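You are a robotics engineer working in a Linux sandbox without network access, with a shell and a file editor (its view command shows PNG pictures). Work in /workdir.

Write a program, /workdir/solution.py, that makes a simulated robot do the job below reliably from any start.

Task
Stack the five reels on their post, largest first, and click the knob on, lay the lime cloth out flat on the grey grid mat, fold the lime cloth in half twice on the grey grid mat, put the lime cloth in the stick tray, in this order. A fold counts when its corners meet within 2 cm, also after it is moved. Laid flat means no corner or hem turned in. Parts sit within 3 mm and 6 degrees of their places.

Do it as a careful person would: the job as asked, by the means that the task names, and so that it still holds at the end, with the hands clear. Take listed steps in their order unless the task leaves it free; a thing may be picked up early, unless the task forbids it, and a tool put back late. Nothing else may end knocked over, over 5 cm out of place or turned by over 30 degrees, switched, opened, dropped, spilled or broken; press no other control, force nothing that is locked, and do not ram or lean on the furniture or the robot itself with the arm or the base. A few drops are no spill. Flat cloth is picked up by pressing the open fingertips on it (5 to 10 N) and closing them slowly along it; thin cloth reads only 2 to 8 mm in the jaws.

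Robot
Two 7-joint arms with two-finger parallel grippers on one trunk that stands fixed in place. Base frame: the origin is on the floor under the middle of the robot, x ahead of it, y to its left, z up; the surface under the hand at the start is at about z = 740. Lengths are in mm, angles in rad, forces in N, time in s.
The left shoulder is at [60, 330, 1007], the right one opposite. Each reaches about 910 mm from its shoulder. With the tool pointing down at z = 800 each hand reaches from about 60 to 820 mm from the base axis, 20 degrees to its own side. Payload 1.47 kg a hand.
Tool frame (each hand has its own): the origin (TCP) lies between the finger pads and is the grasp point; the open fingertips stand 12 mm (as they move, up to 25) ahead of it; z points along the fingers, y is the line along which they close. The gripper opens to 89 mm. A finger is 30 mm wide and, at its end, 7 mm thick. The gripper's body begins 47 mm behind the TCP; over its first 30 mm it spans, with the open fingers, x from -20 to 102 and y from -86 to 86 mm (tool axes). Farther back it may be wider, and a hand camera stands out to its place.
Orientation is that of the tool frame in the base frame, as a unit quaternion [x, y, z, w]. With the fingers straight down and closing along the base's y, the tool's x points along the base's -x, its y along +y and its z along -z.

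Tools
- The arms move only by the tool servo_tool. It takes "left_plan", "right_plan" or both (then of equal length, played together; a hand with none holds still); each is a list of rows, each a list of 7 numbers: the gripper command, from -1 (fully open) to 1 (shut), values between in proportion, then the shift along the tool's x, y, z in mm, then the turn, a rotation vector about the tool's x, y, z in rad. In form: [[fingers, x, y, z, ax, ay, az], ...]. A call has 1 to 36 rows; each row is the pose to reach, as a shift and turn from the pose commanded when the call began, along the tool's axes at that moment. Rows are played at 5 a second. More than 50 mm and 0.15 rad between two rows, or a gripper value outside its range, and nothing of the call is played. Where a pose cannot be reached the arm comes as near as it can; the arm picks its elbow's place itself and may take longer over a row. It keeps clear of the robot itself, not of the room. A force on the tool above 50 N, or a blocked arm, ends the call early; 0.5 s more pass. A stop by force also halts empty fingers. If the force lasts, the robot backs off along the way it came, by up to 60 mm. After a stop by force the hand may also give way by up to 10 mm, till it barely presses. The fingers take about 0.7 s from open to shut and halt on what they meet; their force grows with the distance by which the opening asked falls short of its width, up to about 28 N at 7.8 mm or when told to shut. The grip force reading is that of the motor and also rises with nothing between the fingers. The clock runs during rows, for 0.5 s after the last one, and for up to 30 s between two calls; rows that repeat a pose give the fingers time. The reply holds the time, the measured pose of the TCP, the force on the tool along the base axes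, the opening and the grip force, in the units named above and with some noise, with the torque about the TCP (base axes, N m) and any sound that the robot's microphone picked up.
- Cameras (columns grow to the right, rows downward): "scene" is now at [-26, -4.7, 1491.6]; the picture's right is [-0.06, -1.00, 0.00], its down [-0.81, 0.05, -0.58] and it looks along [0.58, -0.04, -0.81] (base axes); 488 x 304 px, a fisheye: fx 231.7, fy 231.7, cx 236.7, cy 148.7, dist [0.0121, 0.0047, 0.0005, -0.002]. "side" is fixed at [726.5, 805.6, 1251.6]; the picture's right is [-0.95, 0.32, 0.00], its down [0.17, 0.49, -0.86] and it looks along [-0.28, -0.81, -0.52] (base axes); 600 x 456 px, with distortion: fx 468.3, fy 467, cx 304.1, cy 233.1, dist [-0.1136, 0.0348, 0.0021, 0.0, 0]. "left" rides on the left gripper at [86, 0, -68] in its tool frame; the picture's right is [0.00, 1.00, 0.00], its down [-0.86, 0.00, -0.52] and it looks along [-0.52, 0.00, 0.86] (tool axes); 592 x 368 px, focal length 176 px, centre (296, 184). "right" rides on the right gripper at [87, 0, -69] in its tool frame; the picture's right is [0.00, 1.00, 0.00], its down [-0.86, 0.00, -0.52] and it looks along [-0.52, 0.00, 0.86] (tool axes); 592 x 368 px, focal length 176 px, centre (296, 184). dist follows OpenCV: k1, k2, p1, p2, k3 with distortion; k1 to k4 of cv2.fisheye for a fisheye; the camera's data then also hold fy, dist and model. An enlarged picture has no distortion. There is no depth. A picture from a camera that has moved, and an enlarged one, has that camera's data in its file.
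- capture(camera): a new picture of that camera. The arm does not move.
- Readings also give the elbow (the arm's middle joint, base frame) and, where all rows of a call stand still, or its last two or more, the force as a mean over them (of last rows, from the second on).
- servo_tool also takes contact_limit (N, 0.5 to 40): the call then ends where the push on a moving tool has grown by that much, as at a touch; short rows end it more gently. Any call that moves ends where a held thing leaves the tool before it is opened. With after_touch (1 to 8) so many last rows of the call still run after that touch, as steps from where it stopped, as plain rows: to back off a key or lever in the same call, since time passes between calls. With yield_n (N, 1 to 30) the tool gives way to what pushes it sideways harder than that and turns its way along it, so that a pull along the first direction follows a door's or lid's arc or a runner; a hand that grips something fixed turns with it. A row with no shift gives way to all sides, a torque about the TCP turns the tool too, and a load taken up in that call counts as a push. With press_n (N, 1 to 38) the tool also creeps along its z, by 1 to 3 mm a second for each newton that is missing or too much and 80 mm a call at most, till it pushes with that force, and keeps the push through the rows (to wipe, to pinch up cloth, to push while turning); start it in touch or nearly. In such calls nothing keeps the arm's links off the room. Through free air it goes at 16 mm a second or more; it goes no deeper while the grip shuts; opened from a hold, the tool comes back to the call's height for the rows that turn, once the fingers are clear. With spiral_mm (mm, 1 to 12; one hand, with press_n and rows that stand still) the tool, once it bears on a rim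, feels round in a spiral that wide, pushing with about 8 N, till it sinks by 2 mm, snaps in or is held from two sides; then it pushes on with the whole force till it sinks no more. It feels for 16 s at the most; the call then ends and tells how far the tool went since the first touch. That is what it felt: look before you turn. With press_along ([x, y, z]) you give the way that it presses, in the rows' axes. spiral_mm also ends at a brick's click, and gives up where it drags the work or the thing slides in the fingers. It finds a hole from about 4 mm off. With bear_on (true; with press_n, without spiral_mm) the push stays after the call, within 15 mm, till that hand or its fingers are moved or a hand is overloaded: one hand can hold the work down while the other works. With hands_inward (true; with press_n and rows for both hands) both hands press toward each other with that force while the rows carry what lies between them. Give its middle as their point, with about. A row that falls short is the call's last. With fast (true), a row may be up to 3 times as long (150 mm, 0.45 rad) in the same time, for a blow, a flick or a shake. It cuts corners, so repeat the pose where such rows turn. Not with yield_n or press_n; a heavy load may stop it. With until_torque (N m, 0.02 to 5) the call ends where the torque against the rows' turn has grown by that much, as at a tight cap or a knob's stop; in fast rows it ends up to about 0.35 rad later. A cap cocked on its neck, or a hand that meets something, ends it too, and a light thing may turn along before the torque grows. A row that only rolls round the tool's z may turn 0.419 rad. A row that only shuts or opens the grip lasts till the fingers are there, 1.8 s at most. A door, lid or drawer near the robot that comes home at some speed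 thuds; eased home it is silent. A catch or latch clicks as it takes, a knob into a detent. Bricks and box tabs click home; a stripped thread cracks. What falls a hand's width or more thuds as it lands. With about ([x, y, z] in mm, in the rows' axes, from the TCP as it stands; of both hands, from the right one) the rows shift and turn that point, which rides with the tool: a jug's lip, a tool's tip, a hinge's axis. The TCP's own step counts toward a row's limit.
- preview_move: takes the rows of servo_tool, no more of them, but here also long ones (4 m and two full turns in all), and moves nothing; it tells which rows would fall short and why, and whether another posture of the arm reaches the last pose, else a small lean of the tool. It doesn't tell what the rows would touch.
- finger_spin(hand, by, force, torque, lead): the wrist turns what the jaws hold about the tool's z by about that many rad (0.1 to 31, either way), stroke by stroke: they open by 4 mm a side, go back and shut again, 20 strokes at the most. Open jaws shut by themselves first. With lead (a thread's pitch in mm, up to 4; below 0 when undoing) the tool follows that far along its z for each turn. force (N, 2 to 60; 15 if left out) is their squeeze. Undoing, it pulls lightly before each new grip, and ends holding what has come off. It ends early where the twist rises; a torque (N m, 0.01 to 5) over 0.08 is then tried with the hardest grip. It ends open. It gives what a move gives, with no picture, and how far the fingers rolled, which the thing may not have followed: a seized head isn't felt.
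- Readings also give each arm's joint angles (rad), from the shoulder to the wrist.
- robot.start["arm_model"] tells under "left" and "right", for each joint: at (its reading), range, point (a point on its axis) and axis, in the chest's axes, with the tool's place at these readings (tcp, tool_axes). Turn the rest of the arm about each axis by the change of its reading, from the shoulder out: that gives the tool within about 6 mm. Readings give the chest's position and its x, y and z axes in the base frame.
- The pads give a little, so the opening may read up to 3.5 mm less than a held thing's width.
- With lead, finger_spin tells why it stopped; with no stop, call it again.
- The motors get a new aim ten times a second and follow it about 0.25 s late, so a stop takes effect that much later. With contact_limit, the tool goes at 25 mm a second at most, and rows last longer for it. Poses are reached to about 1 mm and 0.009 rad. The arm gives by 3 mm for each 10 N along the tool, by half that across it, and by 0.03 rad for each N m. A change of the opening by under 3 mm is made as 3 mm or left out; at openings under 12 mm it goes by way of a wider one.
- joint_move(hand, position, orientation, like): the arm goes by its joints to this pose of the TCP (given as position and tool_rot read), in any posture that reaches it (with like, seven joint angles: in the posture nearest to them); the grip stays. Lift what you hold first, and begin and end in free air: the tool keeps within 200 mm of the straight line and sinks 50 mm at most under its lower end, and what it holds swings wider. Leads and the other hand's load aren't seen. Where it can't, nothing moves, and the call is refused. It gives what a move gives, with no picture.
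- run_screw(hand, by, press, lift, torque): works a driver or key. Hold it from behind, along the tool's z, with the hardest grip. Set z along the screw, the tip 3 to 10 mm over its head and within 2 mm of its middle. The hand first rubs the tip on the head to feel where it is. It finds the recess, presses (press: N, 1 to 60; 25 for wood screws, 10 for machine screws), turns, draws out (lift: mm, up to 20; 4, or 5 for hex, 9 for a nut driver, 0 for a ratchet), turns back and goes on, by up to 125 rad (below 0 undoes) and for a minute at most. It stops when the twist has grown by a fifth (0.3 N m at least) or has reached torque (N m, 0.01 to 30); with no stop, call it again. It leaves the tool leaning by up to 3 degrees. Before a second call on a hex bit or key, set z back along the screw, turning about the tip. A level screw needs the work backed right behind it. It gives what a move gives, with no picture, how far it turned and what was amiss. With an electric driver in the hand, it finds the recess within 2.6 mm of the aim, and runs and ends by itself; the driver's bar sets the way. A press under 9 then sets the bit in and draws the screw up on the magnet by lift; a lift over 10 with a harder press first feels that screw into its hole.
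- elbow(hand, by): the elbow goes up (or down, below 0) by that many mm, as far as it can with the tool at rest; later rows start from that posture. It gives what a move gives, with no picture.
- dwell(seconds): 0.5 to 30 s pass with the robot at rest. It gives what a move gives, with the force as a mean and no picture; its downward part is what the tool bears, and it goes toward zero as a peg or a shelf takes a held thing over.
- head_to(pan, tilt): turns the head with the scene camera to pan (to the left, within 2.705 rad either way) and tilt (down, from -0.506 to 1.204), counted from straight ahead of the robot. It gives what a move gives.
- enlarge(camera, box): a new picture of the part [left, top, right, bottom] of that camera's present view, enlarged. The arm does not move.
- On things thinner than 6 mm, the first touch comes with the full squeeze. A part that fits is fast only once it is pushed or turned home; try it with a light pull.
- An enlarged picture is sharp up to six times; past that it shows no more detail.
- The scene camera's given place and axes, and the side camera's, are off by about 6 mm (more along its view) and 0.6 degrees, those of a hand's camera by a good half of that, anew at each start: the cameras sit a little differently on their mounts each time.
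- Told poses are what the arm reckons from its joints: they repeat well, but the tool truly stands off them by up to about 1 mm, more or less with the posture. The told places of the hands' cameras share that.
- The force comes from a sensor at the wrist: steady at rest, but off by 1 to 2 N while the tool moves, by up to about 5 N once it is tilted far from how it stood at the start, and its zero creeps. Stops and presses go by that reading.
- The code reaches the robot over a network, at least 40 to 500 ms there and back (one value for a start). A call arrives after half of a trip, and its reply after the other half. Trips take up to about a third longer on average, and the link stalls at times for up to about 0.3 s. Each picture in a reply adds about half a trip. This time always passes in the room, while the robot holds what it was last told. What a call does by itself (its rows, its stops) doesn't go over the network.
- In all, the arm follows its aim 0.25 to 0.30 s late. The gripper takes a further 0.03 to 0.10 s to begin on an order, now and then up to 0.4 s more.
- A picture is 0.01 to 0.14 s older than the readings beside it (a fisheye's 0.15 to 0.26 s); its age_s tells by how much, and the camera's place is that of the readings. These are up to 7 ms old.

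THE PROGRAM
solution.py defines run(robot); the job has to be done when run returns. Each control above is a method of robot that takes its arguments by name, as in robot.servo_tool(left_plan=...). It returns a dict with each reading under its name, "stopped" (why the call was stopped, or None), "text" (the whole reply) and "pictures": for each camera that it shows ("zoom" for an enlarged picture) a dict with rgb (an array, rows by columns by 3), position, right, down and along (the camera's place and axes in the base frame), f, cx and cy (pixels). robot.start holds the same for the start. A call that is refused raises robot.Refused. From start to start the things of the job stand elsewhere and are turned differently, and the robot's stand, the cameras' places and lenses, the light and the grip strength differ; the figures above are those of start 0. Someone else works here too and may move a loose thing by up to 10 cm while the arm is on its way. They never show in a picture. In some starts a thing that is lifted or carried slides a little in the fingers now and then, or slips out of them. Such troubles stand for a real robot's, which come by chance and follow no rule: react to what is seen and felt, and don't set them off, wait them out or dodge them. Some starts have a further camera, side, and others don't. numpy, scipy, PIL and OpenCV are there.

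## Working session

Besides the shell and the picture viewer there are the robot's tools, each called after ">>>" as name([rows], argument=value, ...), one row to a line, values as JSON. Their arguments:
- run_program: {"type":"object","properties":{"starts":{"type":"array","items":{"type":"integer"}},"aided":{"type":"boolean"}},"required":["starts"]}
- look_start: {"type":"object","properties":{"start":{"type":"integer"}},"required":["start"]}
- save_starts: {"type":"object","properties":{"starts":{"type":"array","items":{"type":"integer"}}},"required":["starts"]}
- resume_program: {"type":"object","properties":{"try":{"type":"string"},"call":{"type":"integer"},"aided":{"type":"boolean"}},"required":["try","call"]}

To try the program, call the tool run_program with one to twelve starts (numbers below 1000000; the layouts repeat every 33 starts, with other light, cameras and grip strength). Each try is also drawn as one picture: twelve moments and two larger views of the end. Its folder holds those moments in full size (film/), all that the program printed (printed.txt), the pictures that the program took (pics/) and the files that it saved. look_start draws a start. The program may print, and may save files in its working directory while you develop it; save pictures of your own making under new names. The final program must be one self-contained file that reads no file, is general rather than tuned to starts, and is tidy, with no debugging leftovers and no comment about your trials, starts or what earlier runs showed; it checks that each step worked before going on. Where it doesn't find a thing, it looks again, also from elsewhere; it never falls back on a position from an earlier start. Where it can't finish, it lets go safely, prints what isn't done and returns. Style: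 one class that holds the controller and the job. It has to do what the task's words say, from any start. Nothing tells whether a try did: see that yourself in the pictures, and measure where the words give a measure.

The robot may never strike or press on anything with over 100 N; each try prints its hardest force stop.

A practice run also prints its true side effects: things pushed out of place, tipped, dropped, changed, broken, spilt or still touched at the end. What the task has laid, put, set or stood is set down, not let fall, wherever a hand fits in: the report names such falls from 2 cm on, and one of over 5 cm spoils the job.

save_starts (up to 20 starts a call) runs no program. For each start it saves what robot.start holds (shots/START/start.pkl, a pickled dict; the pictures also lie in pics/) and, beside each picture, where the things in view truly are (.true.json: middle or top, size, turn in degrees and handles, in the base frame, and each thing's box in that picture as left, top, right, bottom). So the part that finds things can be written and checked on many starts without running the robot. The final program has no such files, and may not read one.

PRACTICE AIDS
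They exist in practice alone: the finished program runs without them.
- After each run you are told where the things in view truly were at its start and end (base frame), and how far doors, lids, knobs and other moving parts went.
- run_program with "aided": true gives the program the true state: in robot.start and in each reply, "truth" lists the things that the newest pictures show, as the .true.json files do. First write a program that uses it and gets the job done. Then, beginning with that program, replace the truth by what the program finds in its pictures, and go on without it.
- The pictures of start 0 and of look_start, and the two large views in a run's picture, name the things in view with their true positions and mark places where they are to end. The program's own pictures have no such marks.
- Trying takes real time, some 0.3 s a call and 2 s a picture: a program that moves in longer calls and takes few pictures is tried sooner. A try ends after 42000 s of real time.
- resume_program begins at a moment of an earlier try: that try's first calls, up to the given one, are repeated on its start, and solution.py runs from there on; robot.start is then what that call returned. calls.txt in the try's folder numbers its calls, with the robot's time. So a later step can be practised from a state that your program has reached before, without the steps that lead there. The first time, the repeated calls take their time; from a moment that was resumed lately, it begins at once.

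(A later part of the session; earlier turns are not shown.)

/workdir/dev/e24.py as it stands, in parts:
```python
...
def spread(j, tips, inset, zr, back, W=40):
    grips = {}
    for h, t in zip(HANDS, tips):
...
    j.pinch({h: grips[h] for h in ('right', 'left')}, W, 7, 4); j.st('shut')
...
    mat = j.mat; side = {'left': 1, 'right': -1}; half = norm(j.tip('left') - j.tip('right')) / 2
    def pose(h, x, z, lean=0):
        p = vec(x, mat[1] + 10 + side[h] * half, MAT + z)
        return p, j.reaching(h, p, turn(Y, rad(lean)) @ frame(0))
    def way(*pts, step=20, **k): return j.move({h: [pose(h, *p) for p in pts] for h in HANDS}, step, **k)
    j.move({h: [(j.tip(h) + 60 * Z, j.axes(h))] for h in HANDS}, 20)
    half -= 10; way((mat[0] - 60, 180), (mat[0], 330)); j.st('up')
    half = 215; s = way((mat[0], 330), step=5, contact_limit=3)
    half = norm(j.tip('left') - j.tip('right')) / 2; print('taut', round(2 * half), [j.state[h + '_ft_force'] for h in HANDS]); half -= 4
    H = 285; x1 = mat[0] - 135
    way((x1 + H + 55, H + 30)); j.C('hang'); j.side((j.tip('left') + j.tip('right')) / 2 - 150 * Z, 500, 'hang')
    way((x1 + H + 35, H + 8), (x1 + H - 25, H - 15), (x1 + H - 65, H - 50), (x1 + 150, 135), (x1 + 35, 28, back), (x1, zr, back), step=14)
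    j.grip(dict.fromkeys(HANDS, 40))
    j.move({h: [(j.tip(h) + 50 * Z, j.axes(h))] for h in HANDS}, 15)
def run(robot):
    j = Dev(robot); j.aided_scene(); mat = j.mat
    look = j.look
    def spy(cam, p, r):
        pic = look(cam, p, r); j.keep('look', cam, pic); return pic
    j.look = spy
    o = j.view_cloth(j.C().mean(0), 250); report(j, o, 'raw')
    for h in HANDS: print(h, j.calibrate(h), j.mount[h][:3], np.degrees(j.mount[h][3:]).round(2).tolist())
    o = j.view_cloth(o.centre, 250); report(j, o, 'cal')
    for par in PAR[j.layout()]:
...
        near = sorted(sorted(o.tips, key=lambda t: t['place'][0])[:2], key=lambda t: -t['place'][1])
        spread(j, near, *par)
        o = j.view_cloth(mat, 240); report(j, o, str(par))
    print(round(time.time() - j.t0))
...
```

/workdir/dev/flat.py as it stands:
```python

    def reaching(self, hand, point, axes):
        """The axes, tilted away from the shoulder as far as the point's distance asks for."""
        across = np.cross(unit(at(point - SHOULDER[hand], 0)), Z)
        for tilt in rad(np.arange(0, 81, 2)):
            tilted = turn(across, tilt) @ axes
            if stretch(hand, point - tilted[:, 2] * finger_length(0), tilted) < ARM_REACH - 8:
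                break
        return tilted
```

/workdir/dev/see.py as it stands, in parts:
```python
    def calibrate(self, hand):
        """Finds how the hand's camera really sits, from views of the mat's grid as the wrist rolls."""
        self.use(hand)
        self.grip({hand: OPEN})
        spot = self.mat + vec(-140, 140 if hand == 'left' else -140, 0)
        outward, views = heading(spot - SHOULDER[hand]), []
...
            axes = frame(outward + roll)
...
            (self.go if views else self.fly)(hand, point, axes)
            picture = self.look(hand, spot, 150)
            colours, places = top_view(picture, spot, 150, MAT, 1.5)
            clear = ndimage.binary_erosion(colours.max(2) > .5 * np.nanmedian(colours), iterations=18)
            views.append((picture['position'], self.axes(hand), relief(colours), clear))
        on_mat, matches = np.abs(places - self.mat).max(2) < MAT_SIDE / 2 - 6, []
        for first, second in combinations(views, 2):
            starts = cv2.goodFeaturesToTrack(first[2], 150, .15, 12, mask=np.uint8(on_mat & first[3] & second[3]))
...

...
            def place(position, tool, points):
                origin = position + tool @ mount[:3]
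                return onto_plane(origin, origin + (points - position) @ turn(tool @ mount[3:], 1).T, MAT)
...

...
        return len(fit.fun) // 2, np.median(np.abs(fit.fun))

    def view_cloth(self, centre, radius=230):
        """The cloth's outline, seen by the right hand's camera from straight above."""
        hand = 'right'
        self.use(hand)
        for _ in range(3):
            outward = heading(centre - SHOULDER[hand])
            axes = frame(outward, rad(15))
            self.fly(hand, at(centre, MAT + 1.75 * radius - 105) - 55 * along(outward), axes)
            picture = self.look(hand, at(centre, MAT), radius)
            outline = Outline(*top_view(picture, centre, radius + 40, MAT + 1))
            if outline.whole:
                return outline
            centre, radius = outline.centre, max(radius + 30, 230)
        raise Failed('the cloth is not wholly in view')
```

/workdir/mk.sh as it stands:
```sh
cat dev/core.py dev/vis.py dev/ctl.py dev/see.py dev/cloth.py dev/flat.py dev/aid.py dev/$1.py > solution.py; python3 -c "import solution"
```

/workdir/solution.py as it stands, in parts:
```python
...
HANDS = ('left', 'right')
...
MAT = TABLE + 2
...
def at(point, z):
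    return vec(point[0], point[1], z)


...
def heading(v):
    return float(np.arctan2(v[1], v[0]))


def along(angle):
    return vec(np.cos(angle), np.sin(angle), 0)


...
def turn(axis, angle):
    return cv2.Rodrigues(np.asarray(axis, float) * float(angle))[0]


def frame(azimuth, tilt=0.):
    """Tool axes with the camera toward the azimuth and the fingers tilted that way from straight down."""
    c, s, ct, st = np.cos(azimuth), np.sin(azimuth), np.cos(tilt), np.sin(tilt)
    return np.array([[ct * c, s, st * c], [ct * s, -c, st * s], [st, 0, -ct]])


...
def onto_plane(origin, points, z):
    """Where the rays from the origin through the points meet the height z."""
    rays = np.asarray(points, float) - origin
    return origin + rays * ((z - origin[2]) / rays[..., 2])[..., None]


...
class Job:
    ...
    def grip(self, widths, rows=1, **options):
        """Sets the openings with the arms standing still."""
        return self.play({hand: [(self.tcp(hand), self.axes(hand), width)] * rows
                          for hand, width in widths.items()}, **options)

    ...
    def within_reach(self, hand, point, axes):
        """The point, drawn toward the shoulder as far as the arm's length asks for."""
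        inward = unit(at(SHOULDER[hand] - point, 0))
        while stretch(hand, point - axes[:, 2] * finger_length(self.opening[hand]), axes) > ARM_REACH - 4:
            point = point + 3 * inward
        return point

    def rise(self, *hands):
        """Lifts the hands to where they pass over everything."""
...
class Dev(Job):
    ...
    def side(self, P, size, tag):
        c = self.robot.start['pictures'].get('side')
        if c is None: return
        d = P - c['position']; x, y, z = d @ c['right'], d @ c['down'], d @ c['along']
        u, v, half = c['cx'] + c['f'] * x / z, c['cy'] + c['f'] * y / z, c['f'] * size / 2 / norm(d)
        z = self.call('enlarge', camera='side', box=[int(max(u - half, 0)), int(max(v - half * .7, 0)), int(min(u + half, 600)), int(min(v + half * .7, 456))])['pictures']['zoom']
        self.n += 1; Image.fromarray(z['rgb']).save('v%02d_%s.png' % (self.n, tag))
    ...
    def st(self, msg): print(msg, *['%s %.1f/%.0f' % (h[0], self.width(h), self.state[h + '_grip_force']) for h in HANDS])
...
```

>>> run_program(starts=[3,18,12], aided=true)

```text
start 3: the program crashed; ended at 113 s after 65 calls; force stops 0; side effects: none; picture: runs/037_start3/film.png
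truly, at the start (base frame, mm): ribbon post middle [318.0, 161.0, 794.0], turned -91.0 degrees; purple satin reel middle [535.0, -385.0, 748.0], turned 10.0 degrees; orange satin reel middle [374.0, -50.0, 748.0], turned -8.0 degrees; red satin reel middle [377.0, -178.0, 748.0], turned 31.0 degrees; teal satin reel middle [489.0, 247.0, 748.0], turned -4.0 degrees; pink satin reel middle [544.0, -313.0, 748.0], turned 133.0 degrees; post knob middle [877.0, -278.0, 750.0], turned -115.0 degrees; lime cloth middle [628.0, -20.0, 742.0], its own corners [[460.0, 125.0, 743.0], [483.0, -177.0, 743.0], [786.0, -159.0, 743.0], [763.0, 142.0, 745.0]], 100% lying open; grey grid mat top [635.0, -55.0, 742.0], turned 90.0 degrees; stick tray top [666.0, 278.0, 744.0], turned -92.0 degrees; stick tray middle [666.0, 278.0, 752.0], turned -92.0 degrees
truly, at the end (base frame, mm): ribbon post middle [318.0, 161.0, 794.0], turned -91.0 degrees; purple satin reel middle [535.0, -385.0, 748.0], turned 10.0 degrees; orange satin reel middle [374.0, -50.0, 748.0], turned -8.0 degrees; red satin reel middle [377.0, -178.0, 748.0], turned 31.0 degrees; teal satin reel middle [489.0, 247.0, 748.0], turned -4.0 degrees; pink satin reel middle [544.0, -313.0, 748.0], turned 133.0 degrees; post knob middle [877.0, -278.0, 750.0], turned -115.0 degrees; lime cloth middle [662.0, -246.0, 747.0], its own corners [[627.0, -236.0, 743.0], [479.0, -268.0, 741.0], [689.0, -269.0, 741.0], [861.0, -212.0, 743.0]], 69% lying open; grey grid mat top [635.0, -55.0, 742.0], turned 90.0 degrees; stick tray top [666.0, 278.0, 744.0], turned -92.0 degrees; brown shipping carton right bottom flap middle [412.0, 785.0, 745.0], turned to -0.0 degrees (shut 90.0, open 0.0); red tape gun middle [466.0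, 594.0, 769.0], turned 10.0 degrees; brown shipping carton back bottom flap middle [408.0, 820.0, 752.0], turned to 0.0 degrees (shut 90.0, open 0.0); yellow painting t-shirt middle [590.0, -670.0, 765.0], its own corners (two of the hem, then the upper outer ends) [[579.0, -692.0, 741.0], [574.0, -669.0, 793.0], [539.0, -753.0, 741.0], [550.0, -574.0, 741.0]], the middle of its top edge [716.0, -731.0, 747.0], 21% lying open
truly, parts that move: brown shipping carton right bottom flap turns from 90 (shut) to 0 (open) degrees: -0 at the start, -0 to -0 on the way, -0 at the end; brown shipping carton back bottom flap turns from 90 (shut) to 0 (open) degrees: 0 at the start, 0 to 0 on the way, 0 at the end
raw open 1.0 top 745.0 area 0.950 bends [87, 83, 89, 94] sides [303, 302, 303, 301] err [[-4.6, -2.1], [-2.0, 5.1], [-8.2, 6.5], [-8.8, 2.6]]
left (127, np.float64(0.1536233239134468)) [ 4.2  1.1 -2. ] [-0.01, -0.24, 0.18]
right (148, np.float64(0.22943693033724344)) [ 5.9  2.5 -4. ] [-0.4, 0.01, 0.61]
cal open 1.0 top 745.0 area 0.973 bends [85, 85, 87, 94] sides [303, 302, 303, 301] err [[2.0, 0.3], [0.7, 3.0], [-1.7, 0.2], [1.3, 0.2]]
shut l 0.0/23 r 2.0/28
up l 0.0/23 r 1.6/28
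taut 431 [[0.2, -0.2, -0.2], [0.2, -0.4, -0.3]]
hang [[844, -288, 803], [842, -260, 1045], [790, -278, 809], [839, -187, 742]] gap 312 top 1067.0 0.15
(10, 5, 0) open 0.69 top 772.0 area 0.639 bends [-42, 40, 85, 48] sides [235, 151, 210, 181] err [[-27.5, -115.6], [6.6, 3.6], [-89.5, -82.6], [0.4, -1.4]]
Traceback (most recent call last):
  File "solution.py", line 563, in run
    spread(j, near, *par)
    ~~~~~~^^^^^^^^^^^^^^^
  File "solution.py", line 537, in spread
    j.pinch({h: grips[h] for h in ('right', 'left')}, W, 7, 4); j.st('shut')
    ~~~~~~~^^^^^^^^^^^^^^^^^^^^^^^^^^^^^^^^^^^^^^^^^^^^^^^^^^^
  File "solution.py", line 463, in pinch
    self.fly(hand, at(point, MAT + 45), axes)
    ~~~~~~~~^^^^^^^^^^^^^^^^^^^^^^^^^^^^^^^^^
  File "solution.py", line 317, in fly
    self.swing(hand, point, axes)
    ~~~~~~~~~~^^^^^^^^^^^^^^^^^^^
  File "solution.py", line 313, in swing
    self.call('joint_move', hand=hand, position=tcp.tolist(),
    ~~~~~~~~~^^^^^^^^^^^^^^^^^^^^^^^^^^^^^^^^^^^^^^^^^^^^^^^^
  File "solution.py", line 492, in call
    r = super().call(name, **k)
  File "solution.py", line 206, in call
    reply = getattr(self.robot, name)(**arguments)
Refused: it found no way there; nothing moved

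start 18: the program ran to its end; ended at 228 s after 108 calls; force stops 1, the hardest at 57 N; side effects: none; picture: runs/037_start18/film.png
truly, at the start (base frame, mm): ribbon post middle [446.0, -254.0, 794.0], turned -83.0 degrees; purple satin reel middle [573.0, -582.0, 748.0], turned -124.0 degrees; orange satin reel middle [359.0, -8.0, 748.0], turned 4.0 degrees; red satin reel middle [705.0, -574.0, 748.0], turned -8.0 degrees; teal satin reel middle [565.0, 114.0, 748.0], turned 121.0 degrees; pink satin reel middle [472.0, -477.0, 748.0], turned -93.0 degrees; post knob middle [585.0, -464.0, 750.0], turned -1.0 degrees; lime cloth middle [689.0, -234.0, 742.0], its own corners [[512.0, -100.0, 743.0], [555.0, -399.0, 743.0], [856.0, -362.0, 743.0], [813.0, -63.0, 745.0]], 100% lying open; grey grid mat top [685.0, -255.0, 742.0], turned 90.0 degrees; stick tray top [735.0, 70.0, 744.0], turned -90.0 degrees; stick tray middle [735.0, 70.0, 752.0], turned -90.0 degrees
truly, at the end (base frame, mm): ribbon post middle [594.0, -25.0, 818.0], turned -92.0 degrees; purple satin reel middle [573.0, -582.0, 748.0], turned -124.0 degrees; orange satin reel middle [359.0, -8.0, 748.0], turned 4.0 degrees; red satin reel middle [705.0, -574.0, 748.0], turned -8.0 degrees; teal satin reel middle [544.0, 116.0, 748.0], turned 119.0 degrees; pink satin reel middle [472.0, -477.0, 748.0], turned -93.0 degrees; post knob middle [512.0, -474.0, 750.0], turned 7.0 degrees; lime cloth middle [714.0, -460.0, 748.0], its own corners [[669.0, -463.0, 741.0], [545.0, -501.0, 741.0], [742.0, -443.0, 741.0], [909.0, -425.0, 743.0]], 59% lying open; grey grid mat top [685.0, -255.0, 742.0], turned 90.0 degrees; stick tray top [678.0, 77.0, 744.0], turned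 -94.0 degrees; brown shipping carton back bottom flap middle [458.0, 620.0, 752.0], turned to 0.0 degrees (shut 90.0, open 0.0); brown shipping carton right bottom flap middle [462.0, 585.0, 745.0], turned to -0.0 degrees (shut 90.0, open 0.0); brown shipping carton front bottom flap middle [458.0, 790.0, 742.0], turned to 0.0 degrees (shut 90.0, open 0.0)
truly, parts that move: brown shipping carton back bottom flap turns from 90 (shut) to 0 (open) degrees: 0 at the start, 0 to 0 on the way, 0 at the end; brown shipping carton right bottom flap turns from 90 (shut) to 0 (open) degrees: -0 at the start, -0 to -0 on the way, -0 at the end; brown shipping carton front bottom flap turns from 90 (shut) to 0 (open) degrees: 0 at the start, 0 to 0 on the way, 0 at the end; brown shipping carton left bottom flap turns from 90 (shut) to 0 (open) degrees: 0 at the start, 0 to 0 on the way, 0 at the end
raw open 1.0 top 745.0 area 1.011 bends [87, 86, 88, 93] sides [303, 302, 303, 302] err [[-1.0, 2.8], [-1.2, -0.6], [3.0, -1.2], [4.5, 4.4]]
left (240, np.float64(0.0920843504920299)) [ 2.2  2.5 -2.1] [-0.15, -0.01, 1.18]
right (231, np.float64(0.1446744731679246)) [-3.2 13.7  4.5] [-0.05, -0.16, 9.47]
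cal open 1.0 top 745.0 area 0.992 bends [87, 83, 92, 97] sides [303, 302, 303, 302] err [[18.8, 36.5], [-24.9, 31.6], [-25.9, -17.1], [28.0, -12.3]]
shut l 0.0/22 r 0.8/1
up l 0.0/22 r 0.4/0
taut 431 [[-0.1, 0.1, -0.2], [0.1, 0.0, -0.3]]
hang [[508, -104, 743], [532, -390, 743], [833, -367, 743], [802, -66, 745]] gap 422 top 747.0 1.0
(4, 15, 0) open 1.0 top 747.0 area 0.974 bends [83, 91, 84, 89] sides [296, 287, 301, 302] err [[22.5, 35.5], [-19.5, 33.7], [-21.1, -13.9], [31.4, -10.1]]
shut l 0.0/22 r 3.5/3
up l 0.0/23 r 1.6/28
taut 431 [[-0.2, -0.3, -0.1], [-0.1, -0.1, -0.2]]
hang [[876, -513, 827], [877, -485, 1055], [862, -467, 798], [932, -403, 742]] gap 328 top 1074.0 0.17
(4, 5, 0) open 0.62 top 773.0 area 0.585 bends [89, 57, 88, 43, 57] sides [246, 144, 203, 187] err [[-27.9, 114.0], [0.5, 30.9], [-85.9, 99.0], [4.6, -29.2]]
  SHORT servo_tool left hand out of reach, approached as far as the arm can: row 1 (row 1: the arm is stretched; short 
shut l 10.1/28 r 1.6/28
  SHORT servo_tool left hand out of reach, approached as far as the arm can: row 4 (row 4: the arm is stretched; short 
up l 9.8/28 r 1.6/28
taut 429 [[-0.5, -0.9, -1.1], [0.1, -0.5, -0.2]]
hang [[894, -500, 825], [877, -480, 1049], [874, -453, 795], [930, -401, 742]] gap 321 top 1070.0 0.16
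  stop: servo_tool stopped in row 36 (left hand): the force on the tool passed its limit at 57 N (t
(4, 8, 20) open 0.59 top 773.0 area 0.557 bends [83, 39, -145, 48, 87, 48] sides [242, 129, 205, 167] err [[-33.1, -58.8], [-3.7, 30.2], [-37.8, -104.1], [4.2, -28.1]]
304

start 12: the program crashed; ended at 133 s after 65 calls; force stops 0; side effects: none; picture: runs/037_start12/film.png
truly, at the start (base frame, mm): ribbon post middle [369.0, 263.0, 794.0], turned -114.0 degrees; purple satin reel middle [910.0, -260.0, 748.0], turned 47.0 degrees; orange satin reel middle [368.0, 34.0, 748.0], turned 105.0 degrees; red satin reel middle [574.0, -345.0, 748.0], turned 5.0 degrees; teal satin reel middle [465.0, 340.0, 748.0], turned 55.0 degrees; pink satin reel middle [588.0, -447.0, 748.0], turned -36.0 degrees; post knob middle [501.0, -344.0, 750.0], turned 179.0 degrees; lime cloth middle [661.0, -49.0, 742.0], its own corners [[448.0, 12.0, 743.0], [596.0, -252.0, 742.0], [862.0, -109.0, 741.0], [716.0, 154.0, 745.0]], 100% lying open; grey grid mat top [635.0, -55.0, 742.0], turned 90.0 degrees; stick tray top [674.0, 273.0, 744.0], turned -92.0 degrees; stick tray middle [674.0, 273.0, 752.0], turned -92.0 degrees
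truly, at the end (base frame, mm): ribbon post middle [369.0, 263.0, 794.0], turned -114.0 degrees; purple satin reel middle [910.0, -260.0, 748.0], turned 47.0 degrees; orange satin reel middle [368.0, 34.0, 748.0], turned 105.0 degrees; red satin reel middle [568.0, -346.0, 748.0], turned 16.0 degrees; teal satin reel middle [465.0, 340.0, 748.0], turned 55.0 degrees; pink satin reel middle [588.0, -447.0, 748.0], turned -36.0 degrees; post knob middle [501.0, -344.0, 750.0], turned 179.0 degrees; lime cloth middle [657.0, -250.0, 748.0], its own corners [[620.0, -247.0, 743.0], [472.0, -255.0, 741.0], [672.0, -246.0, 741.0], [859.0, -232.0, 743.0]], 66% lying open; grey grid mat top [635.0, -55.0, 742.0], turned 90.0 degrees; stick tray top [674.0, 273.0, 744.0], turned -92.0 degrees; brown shipping carton right bottom flap middle [412.0, 785.0, 745.0], turned to -0.0 degrees (shut 90.0, open 0.0); red tape gun middle [466.0, 594.0, 769.0], turned 10.0 degrees; brown shipping carton back bottom flap middle [408.0, 820.0, 752.0], turned to 0.0 degrees (shut 90.0, open 0.0); yellow painting t-shirt middle [590.0, -669.0, 765.0], its own corners (two of the hem, then the upper outer ends) [[580.0, -692.0, 741.0], [574.0, -669.0, 793.0], [540.0, -753.0, 741.0], [550.0, -573.0, 741.0]], the middle of its top edge [717.0, -730.0, 747.0], 21% lying open
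truly, parts that move: brown shipping carton right bottom flap turns from 90 (shut) to 0 (open) degrees: -0 at the start, -0 to -0 on the way, -0 at the end; brown shipping carton back bottom flap turns from 90 (shut) to 0 (open) degrees: 0 at the start, 0 to 0 on the way, 0 at the end
raw open 1.0 top 745.0 area 0.981 bends [86, 81, 88, 96] sides [303, 302, 302, 300] err [[-2.6, 4.4], [-5.9, 4.4], [-5.3, 1.0], [-1.0, 5.5]]
left (134, np.float64(0.12435473111422368)) [ 6.7 -1.9 -5.5] [-0.11, 0.13, -0.21]
right (323, np.float64(0.16094218325539345)) [0.8 1.9 2.3] [-0.06, 0.05, -0.36]
cal open 1.0 top 745.0 area 0.973 bends [86, 82, 86, 96] sides [303, 302, 302, 300] err [[1.0, 1.3], [-2.0, 2.8], [-2.4, 0.7], [0.4, 2.9]]
shut l 0.0/22 r 1.9/28
up l 0.0/23 r 1.9/28
taut 430 [[0.1, 0.0, 0.1], [-0.3, 0.2, -0.2]]
hang [[776, -276, 800], [842, -259, 1047], [778, -268, 830], [882, -226, 742]] gap 309 top 1071.0 0.16
(6, 12, 25) open 0.66 top 773.0 area 0.602 bends [39, -111, 40, 47, 87, 49, 63] sides [239, 148, 200, 187] err [[-33.0, -91.0], [11.9, -15.0], [-85.0, -92.0], [-1.5, -0.2]]
Traceback (most recent call last):
  File "solution.py", line 563, in run
    spread(j, near, *par)
    ~~~~~~^^^^^^^^^^^^^^^
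  File "solution.py", line 537, in spread
    j.pinch({h: grips[h] for h in ('right', 'left')}, W, 7, 4); j.st('shut')
    ~~~~~~~^^^^^^^^^^^^^^^^^^^^^^^^^^^^^^^^^^^^^^^^^^^^^^^^^^^
  File "solution.py", line 463, in pinch
    self.fly(hand, at(point, MAT + 45), axes)
    ~~~~~~~~^^^^^^^^^^^^^^^^^^^^^^^^^^^^^^^^^
  File "solution.py", line 317, in fly
    self.swing(hand, point, axes)
    ~~~~~~~~~~^^^^^^^^^^^^^^^^^^^
  File "solution.py", line 313, in swing
    self.call('joint_move', hand=hand, position=tcp.tolist(),
    ~~~~~~~~~^^^^^^^^^^^^^^^^^^^^^^^^^^^^^^^^^^^^^^^^^^^^^^^^
  File "solution.py", line 492, in call
    r = super().call(name, **k)
  File "solution.py", line 206, in call
    reply = getattr(self.robot, name)(**arguments)
Refused: it found no way there; nothing moved
```

```bash
cd /workdir
python3 - <<'E'
import re
s=open('dev/see.py').read()
s=s.replace("for height, roll in ((135, -1.4), (135, 0), (135, 1.4), (270, 1.4), (270, -1.4)):","for height, roll, aside in ((135, -1.4, 0), (135, 0, -60), (135, 0, 60), (135, 1.4, 0), (260, 1.4, -50), (260, -1.4, 50)):")
s=s.replace("point = self.within_reach(hand, at(spot, MAT + height), axes)","point = self.within_reach(hand, at(spot, MAT + height) + aside * along(outward + np.pi / 2), axes)")
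a=s.index("        def misfit(mount):"); b=s.index("    def view_cloth")
s=s[:a]+'''        def misfit(mount, scale):
            def place(position, tool, points):
                origin = position + tool @ mount[:3]
                return onto_plane(origin, origin + (points - position) @ turn(tool @ mount[3:], 1).T, MAT)
            gaps = np.concatenate([(place(*a) - place(*b))[:, :2] for a, b in matches])
            gaps /= np.sqrt(1 + (gaps ** 2).sum(1, keepdims=True) / scale ** 2)
            return np.r_[mount / np.repeat([6, .01], 3), gaps.ravel()]

        mount = np.zeros(6)
        for scale in (10, 2, .6):
            fit = least_squares(misfit, mount, x_scale=np.repeat([1, .003], 3), args=(scale,))
            mount = fit.x
        self.mount[hand] += mount
        return len(fit.fun) // 2, np.median(np.abs(fit.fun))

'''+s[b:]
open('dev/see.py','w').write(s)
s=open('dev/e24.py').read()
s=s.replace("""        grips[h] = (t['place'] - t['outward'] * (inset + W / 2), frame(heading(t['outward']) + (-1 if h == 'left' else 1) * np.pi / 2))""",
"""        sg = 1 if h == 'left' else -1; out = turn(Z, sg * np.pi / 4) @ t['outward']; sidew = turn(Z, -sg * np.pi / 4) @ t['outward']
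        grips[h] = (t['place'] - out * 14 - sidew * (inset + W / 2), frame(heading(-out)))""")
s=s.replace("frame(side[h] * np.pi / 4)","frame(0)")
s=s.replace("j.st('shut')\n","j.st('shut')\n    if min(map(j.width, HANDS)) < 1: j.grip(dict.fromkeys(HANDS, 40)); j.rise(*HANDS); return\n")
s=s.replace("PAR = {3: [(10, 5, 0), (10, 15, 0), (10, 8, 20)], 18: [(4, 15, 0), (4, 5, 0), (4, 8, 20)], 12: [(6, 12, 25), (16, 5, 0), (6, 25, 0)]}","PAR = {3: [(12, 5, 0), (12, 15, 0), (12, 8, 20)], 18: [(8, 15, 0), (8, 5, 0), (8, 8, -15)], 12: [(16, 8, 0), (16, 15, 0), (6, 25, 0)]}")
s=s.replace("        near = sorted","        if len(o.tips) != 4: break\n        near = sorted")
open('dev/e24.py','w').write(s)
E
sh mk.sh e24
```

```text
(no output)
```

>>> run_program(starts=[3,18,12], aided=true)

```text
start 3: the program ran to its end; ended at 154 s after 86 calls; force stops 0; side effects: none; picture: runs/038_start3/film.png
truly, at the start (base frame, mm): ribbon post middle [318.0, 161.0, 794.0], turned -91.0 degrees; purple satin reel middle [535.0, -385.0, 748.0], turned 10.0 degrees; orange satin reel middle [374.0, -50.0, 748.0], turned -8.0 degrees; red satin reel middle [377.0, -178.0, 748.0], turned 31.0 degrees; teal satin reel middle [489.0, 247.0, 748.0], turned -4.0 degrees; pink satin reel middle [544.0, -313.0, 748.0], turned 133.0 degrees; post knob middle [877.0, -278.0, 750.0], turned -115.0 degrees; lime cloth middle [628.0, -20.0, 742.0], its own corners [[460.0, 125.0, 743.0], [483.0, -177.0, 743.0], [786.0, -159.0, 743.0], [763.0, 142.0, 745.0]], 100% lying open; grey grid mat top [635.0, -55.0, 742.0], turned 90.0 degrees; stick tray top [666.0, 278.0, 744.0], turned -92.0 degrees; stick tray middle [666.0, 278.0, 752.0], turned -92.0 degrees
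truly, at the end (base frame, mm): ribbon post middle [318.0, 161.0, 794.0], turned -91.0 degrees; purple satin reel middle [535.0, -385.0, 748.0], turned 10.0 degrees; orange satin reel middle [374.0, -50.0, 748.0], turned -8.0 degrees; red satin reel middle [377.0, -178.0, 748.0], turned 31.0 degrees; teal satin reel middle [489.0, 247.0, 748.0], turned -4.0 degrees; pink satin reel middle [544.0, -313.0, 748.0], turned 133.0 degrees; post knob middle [877.0, -278.0, 750.0], turned -115.0 degrees; lime cloth middle [634.0, -51.0, 746.0], its own corners [[486.0, 90.0, 743.0], [484.0, -182.0, 743.0], [762.0, -195.0, 743.0], [722.0, 90.0, 743.0]], 88% lying open; grey grid mat top [635.0, -55.0, 742.0], turned 90.0 degrees; stick tray top [666.0, 278.0, 744.0], turned -92.0 degrees; brown shipping carton right bottom flap middle [412.0, 785.0, 745.0], turned to -0.0 degrees (shut 90.0, open 0.0); red tape gun middle [466.0, 594.0, 769.0], turned 10.0 degrees; brown shipping carton back bottom flap middle [408.0, 820.0, 752.0], turned to 0.0 degrees (shut 90.0, open 0.0)
truly, parts that move: brown shipping carton right bottom flap turns from 90 (shut) to 0 (open) degrees: -0 at the start, -0 to -0 on the way, -0 at the end; brown shipping carton back bottom flap turns from 90 (shut) to 0 (open) degrees: 0 at the start, 0 to 0 on the way, 0 at the end
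raw open 1.0 top 745.0 area 0.952 bends [85, 83, 88, 94] sides [303, 302, 303, 301] err [[-3.9, -2.2], [-0.9, 5.2], [-7.3, 5.5], [-7.4, 2.3]]
left (172, np.float64(0.18345964594363542)) [ 4.1  0.5 -3.1] [-0.11, -0.13, 0.03]
right (239, np.float64(0.13056655764135994)) [ 7.1  2.7 -5.3] [-0.27, -0.13, 0.35]
cal open 1.0 top 745.0 area 0.981 bends [87, 83, 87, 94] sides [303, 302, 303, 301] err [[0.1, -0.5], [0.8, 2.2], [-0.4, 1.1], [0.8, 2.1]]
shut l 7.2/7 r 2.0/28
up l 2.0/29 r 2.0/28
  stop: servo_tool stopped in row 3 (right hand): the force on the tool changed by as much as was a
taut 212 [[0.2, -2.4, 0.0], [0.3, 2.3, 0.2]]
hang [[838, 52, 1030], [837, -149, 1036], [895, -210, 833], [887, 89, 823]] gap 333 top 1082.0 0.19
(12, 5, 0) open 0.92 top 764.0 area 0.887 bends [78, 85, 89, 96] sides [285, 267, 285, 302] err [[-0.8, 1.7], [1.0, 1.9], [0.0, 0.4], [1.1, 1.7]]
shut l 2.0/28 r 2.0/28
up l 2.0/28 r 2.0/28
  stop: servo_tool stopped in row 6 (left hand): the force on the tool changed by as much as was as
taut 213 [[-0.1, -2.0, 0.0], [0.3, 1.9, 0.2]]
hang [[839, 63, 1036], [837, -147, 1035], [866, -189, 817], [876, 111, 834]] gap 335 top 1083.0 0.14
(12, 15, 0) open 0.88 top 771.0 area 0.826 bends [81, 40, 83, -80, 96] sides [236, 272, 278, 287] err [[-1.8, 1.4], [0.3, 1.1], [0.5, 1.7], [28.1, 2.3]]
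256

start 18: the program ran to its end; ended at 136 s after 77 calls; force stops 0; side effects: none; picture: runs/038_start18/film.png
truly, at the start (base frame, mm): ribbon post middle [446.0, -254.0, 794.0], turned -83.0 degrees; purple satin reel middle [573.0, -582.0, 748.0], turned -124.0 degrees; orange satin reel middle [359.0, -8.0, 748.0], turned 4.0 degrees; red satin reel middle [705.0, -574.0, 748.0], turned -8.0 degrees; teal satin reel middle [565.0, 114.0, 748.0], turned 121.0 degrees; pink satin reel middle [472.0, -477.0, 748.0], turned -93.0 degrees; post knob middle [585.0, -464.0, 750.0], turned -1.0 degrees; lime cloth middle [689.0, -234.0, 742.0], its own corners [[512.0, -100.0, 743.0], [555.0, -399.0, 743.0], [856.0, -362.0, 743.0], [813.0, -63.0, 745.0]], 100% lying open; grey grid mat top [685.0, -255.0, 742.0], turned 90.0 degrees; stick tray top [735.0, 70.0, 744.0], turned -90.0 degrees; stick tray middle [735.0, 70.0, 752.0], turned -90.0 degrees
truly, at the end (base frame, mm): ribbon post middle [446.0, -254.0, 794.0], turned -83.0 degrees; purple satin reel middle [573.0, -582.0, 748.0], turned -124.0 degrees; orange satin reel middle [359.0, -8.0, 748.0], turned 4.0 degrees; red satin reel middle [705.0, -574.0, 748.0], turned -8.0 degrees; teal satin reel middle [565.0, 114.0, 748.0], turned 121.0 degrees; pink satin reel middle [472.0, -477.0, 748.0], turned -93.0 degrees; post knob middle [585.0, -464.0, 750.0], turned -1.0 degrees; lime cloth middle [901.0, -233.0, 750.0], its own corners [[977.0, -101.0, 741.0], [991.0, -333.0, 750.0], [877.0, -354.0, 742.0], [893.0, -76.0, 741.0]], 38% lying open; grey grid mat top [685.0, -255.0, 742.0], turned 90.0 degrees; stick tray top [735.0, 70.0, 744.0], turned -90.0 degrees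; brown shipping carton back bottom flap middle [458.0, 620.0, 752.0], turned to 0.0 degrees (shut 90.0, open 0.0); brown shipping carton right bottom flap middle [462.0, 585.0, 745.0], turned to -0.0 degrees (shut 90.0, open 0.0); brown shipping carton front bottom flap middle [458.0, 790.0, 742.0], turned to 0.0 degrees (shut 90.0, open 0.0)
truly, parts that move: brown shipping carton back bottom flap turns from 90 (shut) to 0 (open) degrees: 0 at the start, 0 to 0 on the way, 0 at the end; brown shipping carton right bottom flap turns from 90 (shut) to 0 (open) degrees: -0 at the start, -0 to -0 on the way, -0 at the end; brown shipping carton front bottom flap turns from 90 (shut) to 0 (open) degrees: 0 at the start, 0 to 0 on the way, 0 at the end; brown shipping carton left bottom flap turns from 90 (shut) to 0 (open) degrees: 0 at the start, 0 to 0 on the way, 0 at the end
raw open 1.0 top 745.0 area 1.012 bends [87, 84, 90, 94] sides [303, 302, 303, 302] err [[-1.1, 2.6], [-0.8, -0.7], [3.3, -1.4], [4.2, 4.4]]
left (352, np.float64(0.13017181346905055)) [ 2.7  0.4 -2.5] [-0.24, -0.05, 0.11]
right (318, np.float64(0.1533303290056373)) [-1.5 -0.1  4.8] [-0.07, -0.29, -0.09]
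cal open 1.0 top 745.0 area 0.988 bends [86, 85, 90, 95] sides [303, 302, 303, 302] err [[-2.0, 1.0], [-1.8, 0.2], [-1.4, -0.2], [0.1, 1.5]]
shut l 0.0/23 r 2.0/28
(8, 15, 0) open 1.0 top 752.0 area 0.962 bends [82, 84, 90, 99] sides [297, 287, 301, 302] err [[-1.0, -1.6], [-1.1, 0.2], [-1.5, -0.0], [0.1, 2.0]]
shut l 4.7/5 r 4.7/6
up l 2.0/28 r 2.0/28
  stop: servo_tool stopped in row 3 (left hand): the force on the tool changed by as much as was as
taut 211 [[-0.4, -1.9, 0.1], [0.0, 1.9, -0.1]]
  SHORT servo_tool left hand out of reach, approached as far as the arm can: row 10 (row 10: the arm is stretched; shor
hang [[867, -147, 1033], [872, -351, 1038], [906, -390, 823], [859, -96, 832]] gap 328 top 1080.0 0.12
  SHORT servo_tool left hand out of reach, approached as far as the arm can: row 1 (row 1: the arm is stretched; short 
  SHORT servo_tool left hand out of reach, approached as far as the arm can: row 3 (row 3: the arm is stretched; short 
(8, 5, 0) open 0.38 top 777.0 area 0.341 bends [57, 45, -84, 94, -84, 79] sides [87, 232, 116, 278] err [[0.1, -1.4], [1.1, 1.3], [-9.4, -9.0], [7.3, -3.4]]
167

start 12: the program ran to its end; ended at 158 s after 77 calls; force stops 0; side effects: none; picture: runs/038_start12/film.png
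truly, at the start (base frame, mm): ribbon post middle [369.0, 263.0, 794.0], turned -114.0 degrees; purple satin reel middle [910.0, -260.0, 748.0], turned 47.0 degrees; orange satin reel middle [368.0, 34.0, 748.0], turned 105.0 degrees; red satin reel middle [574.0, -345.0, 748.0], turned 5.0 degrees; teal satin reel middle [465.0, 340.0, 748.0], turned 55.0 degrees; pink satin reel middle [588.0, -447.0, 748.0], turned -36.0 degrees; post knob middle [501.0, -344.0, 750.0], turned 179.0 degrees; lime cloth middle [661.0, -49.0, 742.0], its own corners [[448.0, 12.0, 743.0], [596.0, -252.0, 742.0], [862.0, -109.0, 741.0], [716.0, 154.0, 745.0]], 100% lying open; grey grid mat top [635.0, -55.0, 742.0], turned 90.0 degrees; stick tray top [674.0, 273.0, 744.0], turned -92.0 degrees; stick tray middle [674.0, 273.0, 752.0], turned -92.0 degrees
truly, at the end (base frame, mm): ribbon post middle [369.0, 263.0, 794.0], turned -114.0 degrees; purple satin reel middle [910.0, -260.0, 748.0], turned 47.0 degrees; orange satin reel middle [368.0, 34.0, 748.0], turned 105.0 degrees; red satin reel middle [574.0, -345.0, 748.0], turned 5.0 degrees; teal satin reel middle [465.0, 340.0, 748.0], turned 55.0 degrees; pink satin reel middle [588.0, -447.0, 748.0], turned -36.0 degrees; post knob middle [501.0, -344.0, 750.0], turned 179.0 degrees; lime cloth middle [623.0, -54.0, 744.0], its own corners [[486.0, 45.0, 743.0], [476.0, -179.0, 743.0], [757.0, -211.0, 743.0], [770.0, 91.0, 745.0]], 93% lying open; grey grid mat top [635.0, -55.0, 742.0], turned 90.0 degrees; stick tray top [674.0, 273.0, 744.0], turned -92.0 degrees; brown shipping carton right bottom flap middle [412.0, 785.0, 745.0], turned to -0.0 degrees (shut 90.0, open 0.0); red tape gun middle [466.0, 594.0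, 769.0], turned 10.0 degrees; brown shipping carton back bottom flap middle [408.0, 820.0, 752.0], turned to 0.0 degrees (shut 90.0, open 0.0)
truly, parts that move: brown shipping carton right bottom flap turns from 90 (shut) to 0 (open) degrees: -0 at the start, -0 to -0 on the way, -0 at the end; brown shipping carton back bottom flap turns from 90 (shut) to 0 (open) degrees: 0 at the start, 0 to 0 on the way, 0 at the end
raw open 1.0 top 745.0 area 0.981 bends [85, 81, 88, 95] sides [303, 302, 302, 300] err [[-2.8, 4.6], [-6.2, 4.2], [-5.2, 0.8], [-1.0, 5.5]]
left (216, np.float64(0.08222601763735637)) [ 7.1 -2.1 -5.9] [0.04, 0.09, -0.84]
right (523, np.float64(0.12085757752534855)) [2.4 1.3 0.5] [-0.06, -0.11, -0.78]
cal open 1.0 top 745.0 area 0.982 bends [86, 80, 87, 95] sides [303, 302, 302, 300] err [[-0.1, -0.4], [-1.0, 0.8], [-1.1, 1.1], [-0.5, 3.7]]
shut l 6.4/3 r 5.8/4
up l 1.9/28 r 1.9/28
  stop: servo_tool stopped in row 3 (left hand): the force on the tool changed by as much as was as
taut 212 [[-0.3, -1.7, -0.2], [-0.3, 2.0, -0.1]]
hang [[839, 56, 1029], [835, -150, 1032], [863, -201, 827], [858, 97, 824]] gap 328 top 1076.0 0.13
(16, 8, 0) open 0.94 top 763.0 area 0.886 bends [80, 82, 92, -97] sides [288, 229, 290, 302] err [[-1.6, 22.6], [-0.1, 0.3], [-0.3, 1.9], [-1.4, 1.6]]
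shut l 0.0/23 r 1.6/28
(16, 15, 0) open 0.93 top 761.0 area 0.875 bends [-83, -40, 83, 89, 77] sides [287, 224, 282, 302] err [[0.9, 30.4], [-0.9, 4.3], [0.0, 1.1], [-1.0, 1.0]]
212
```

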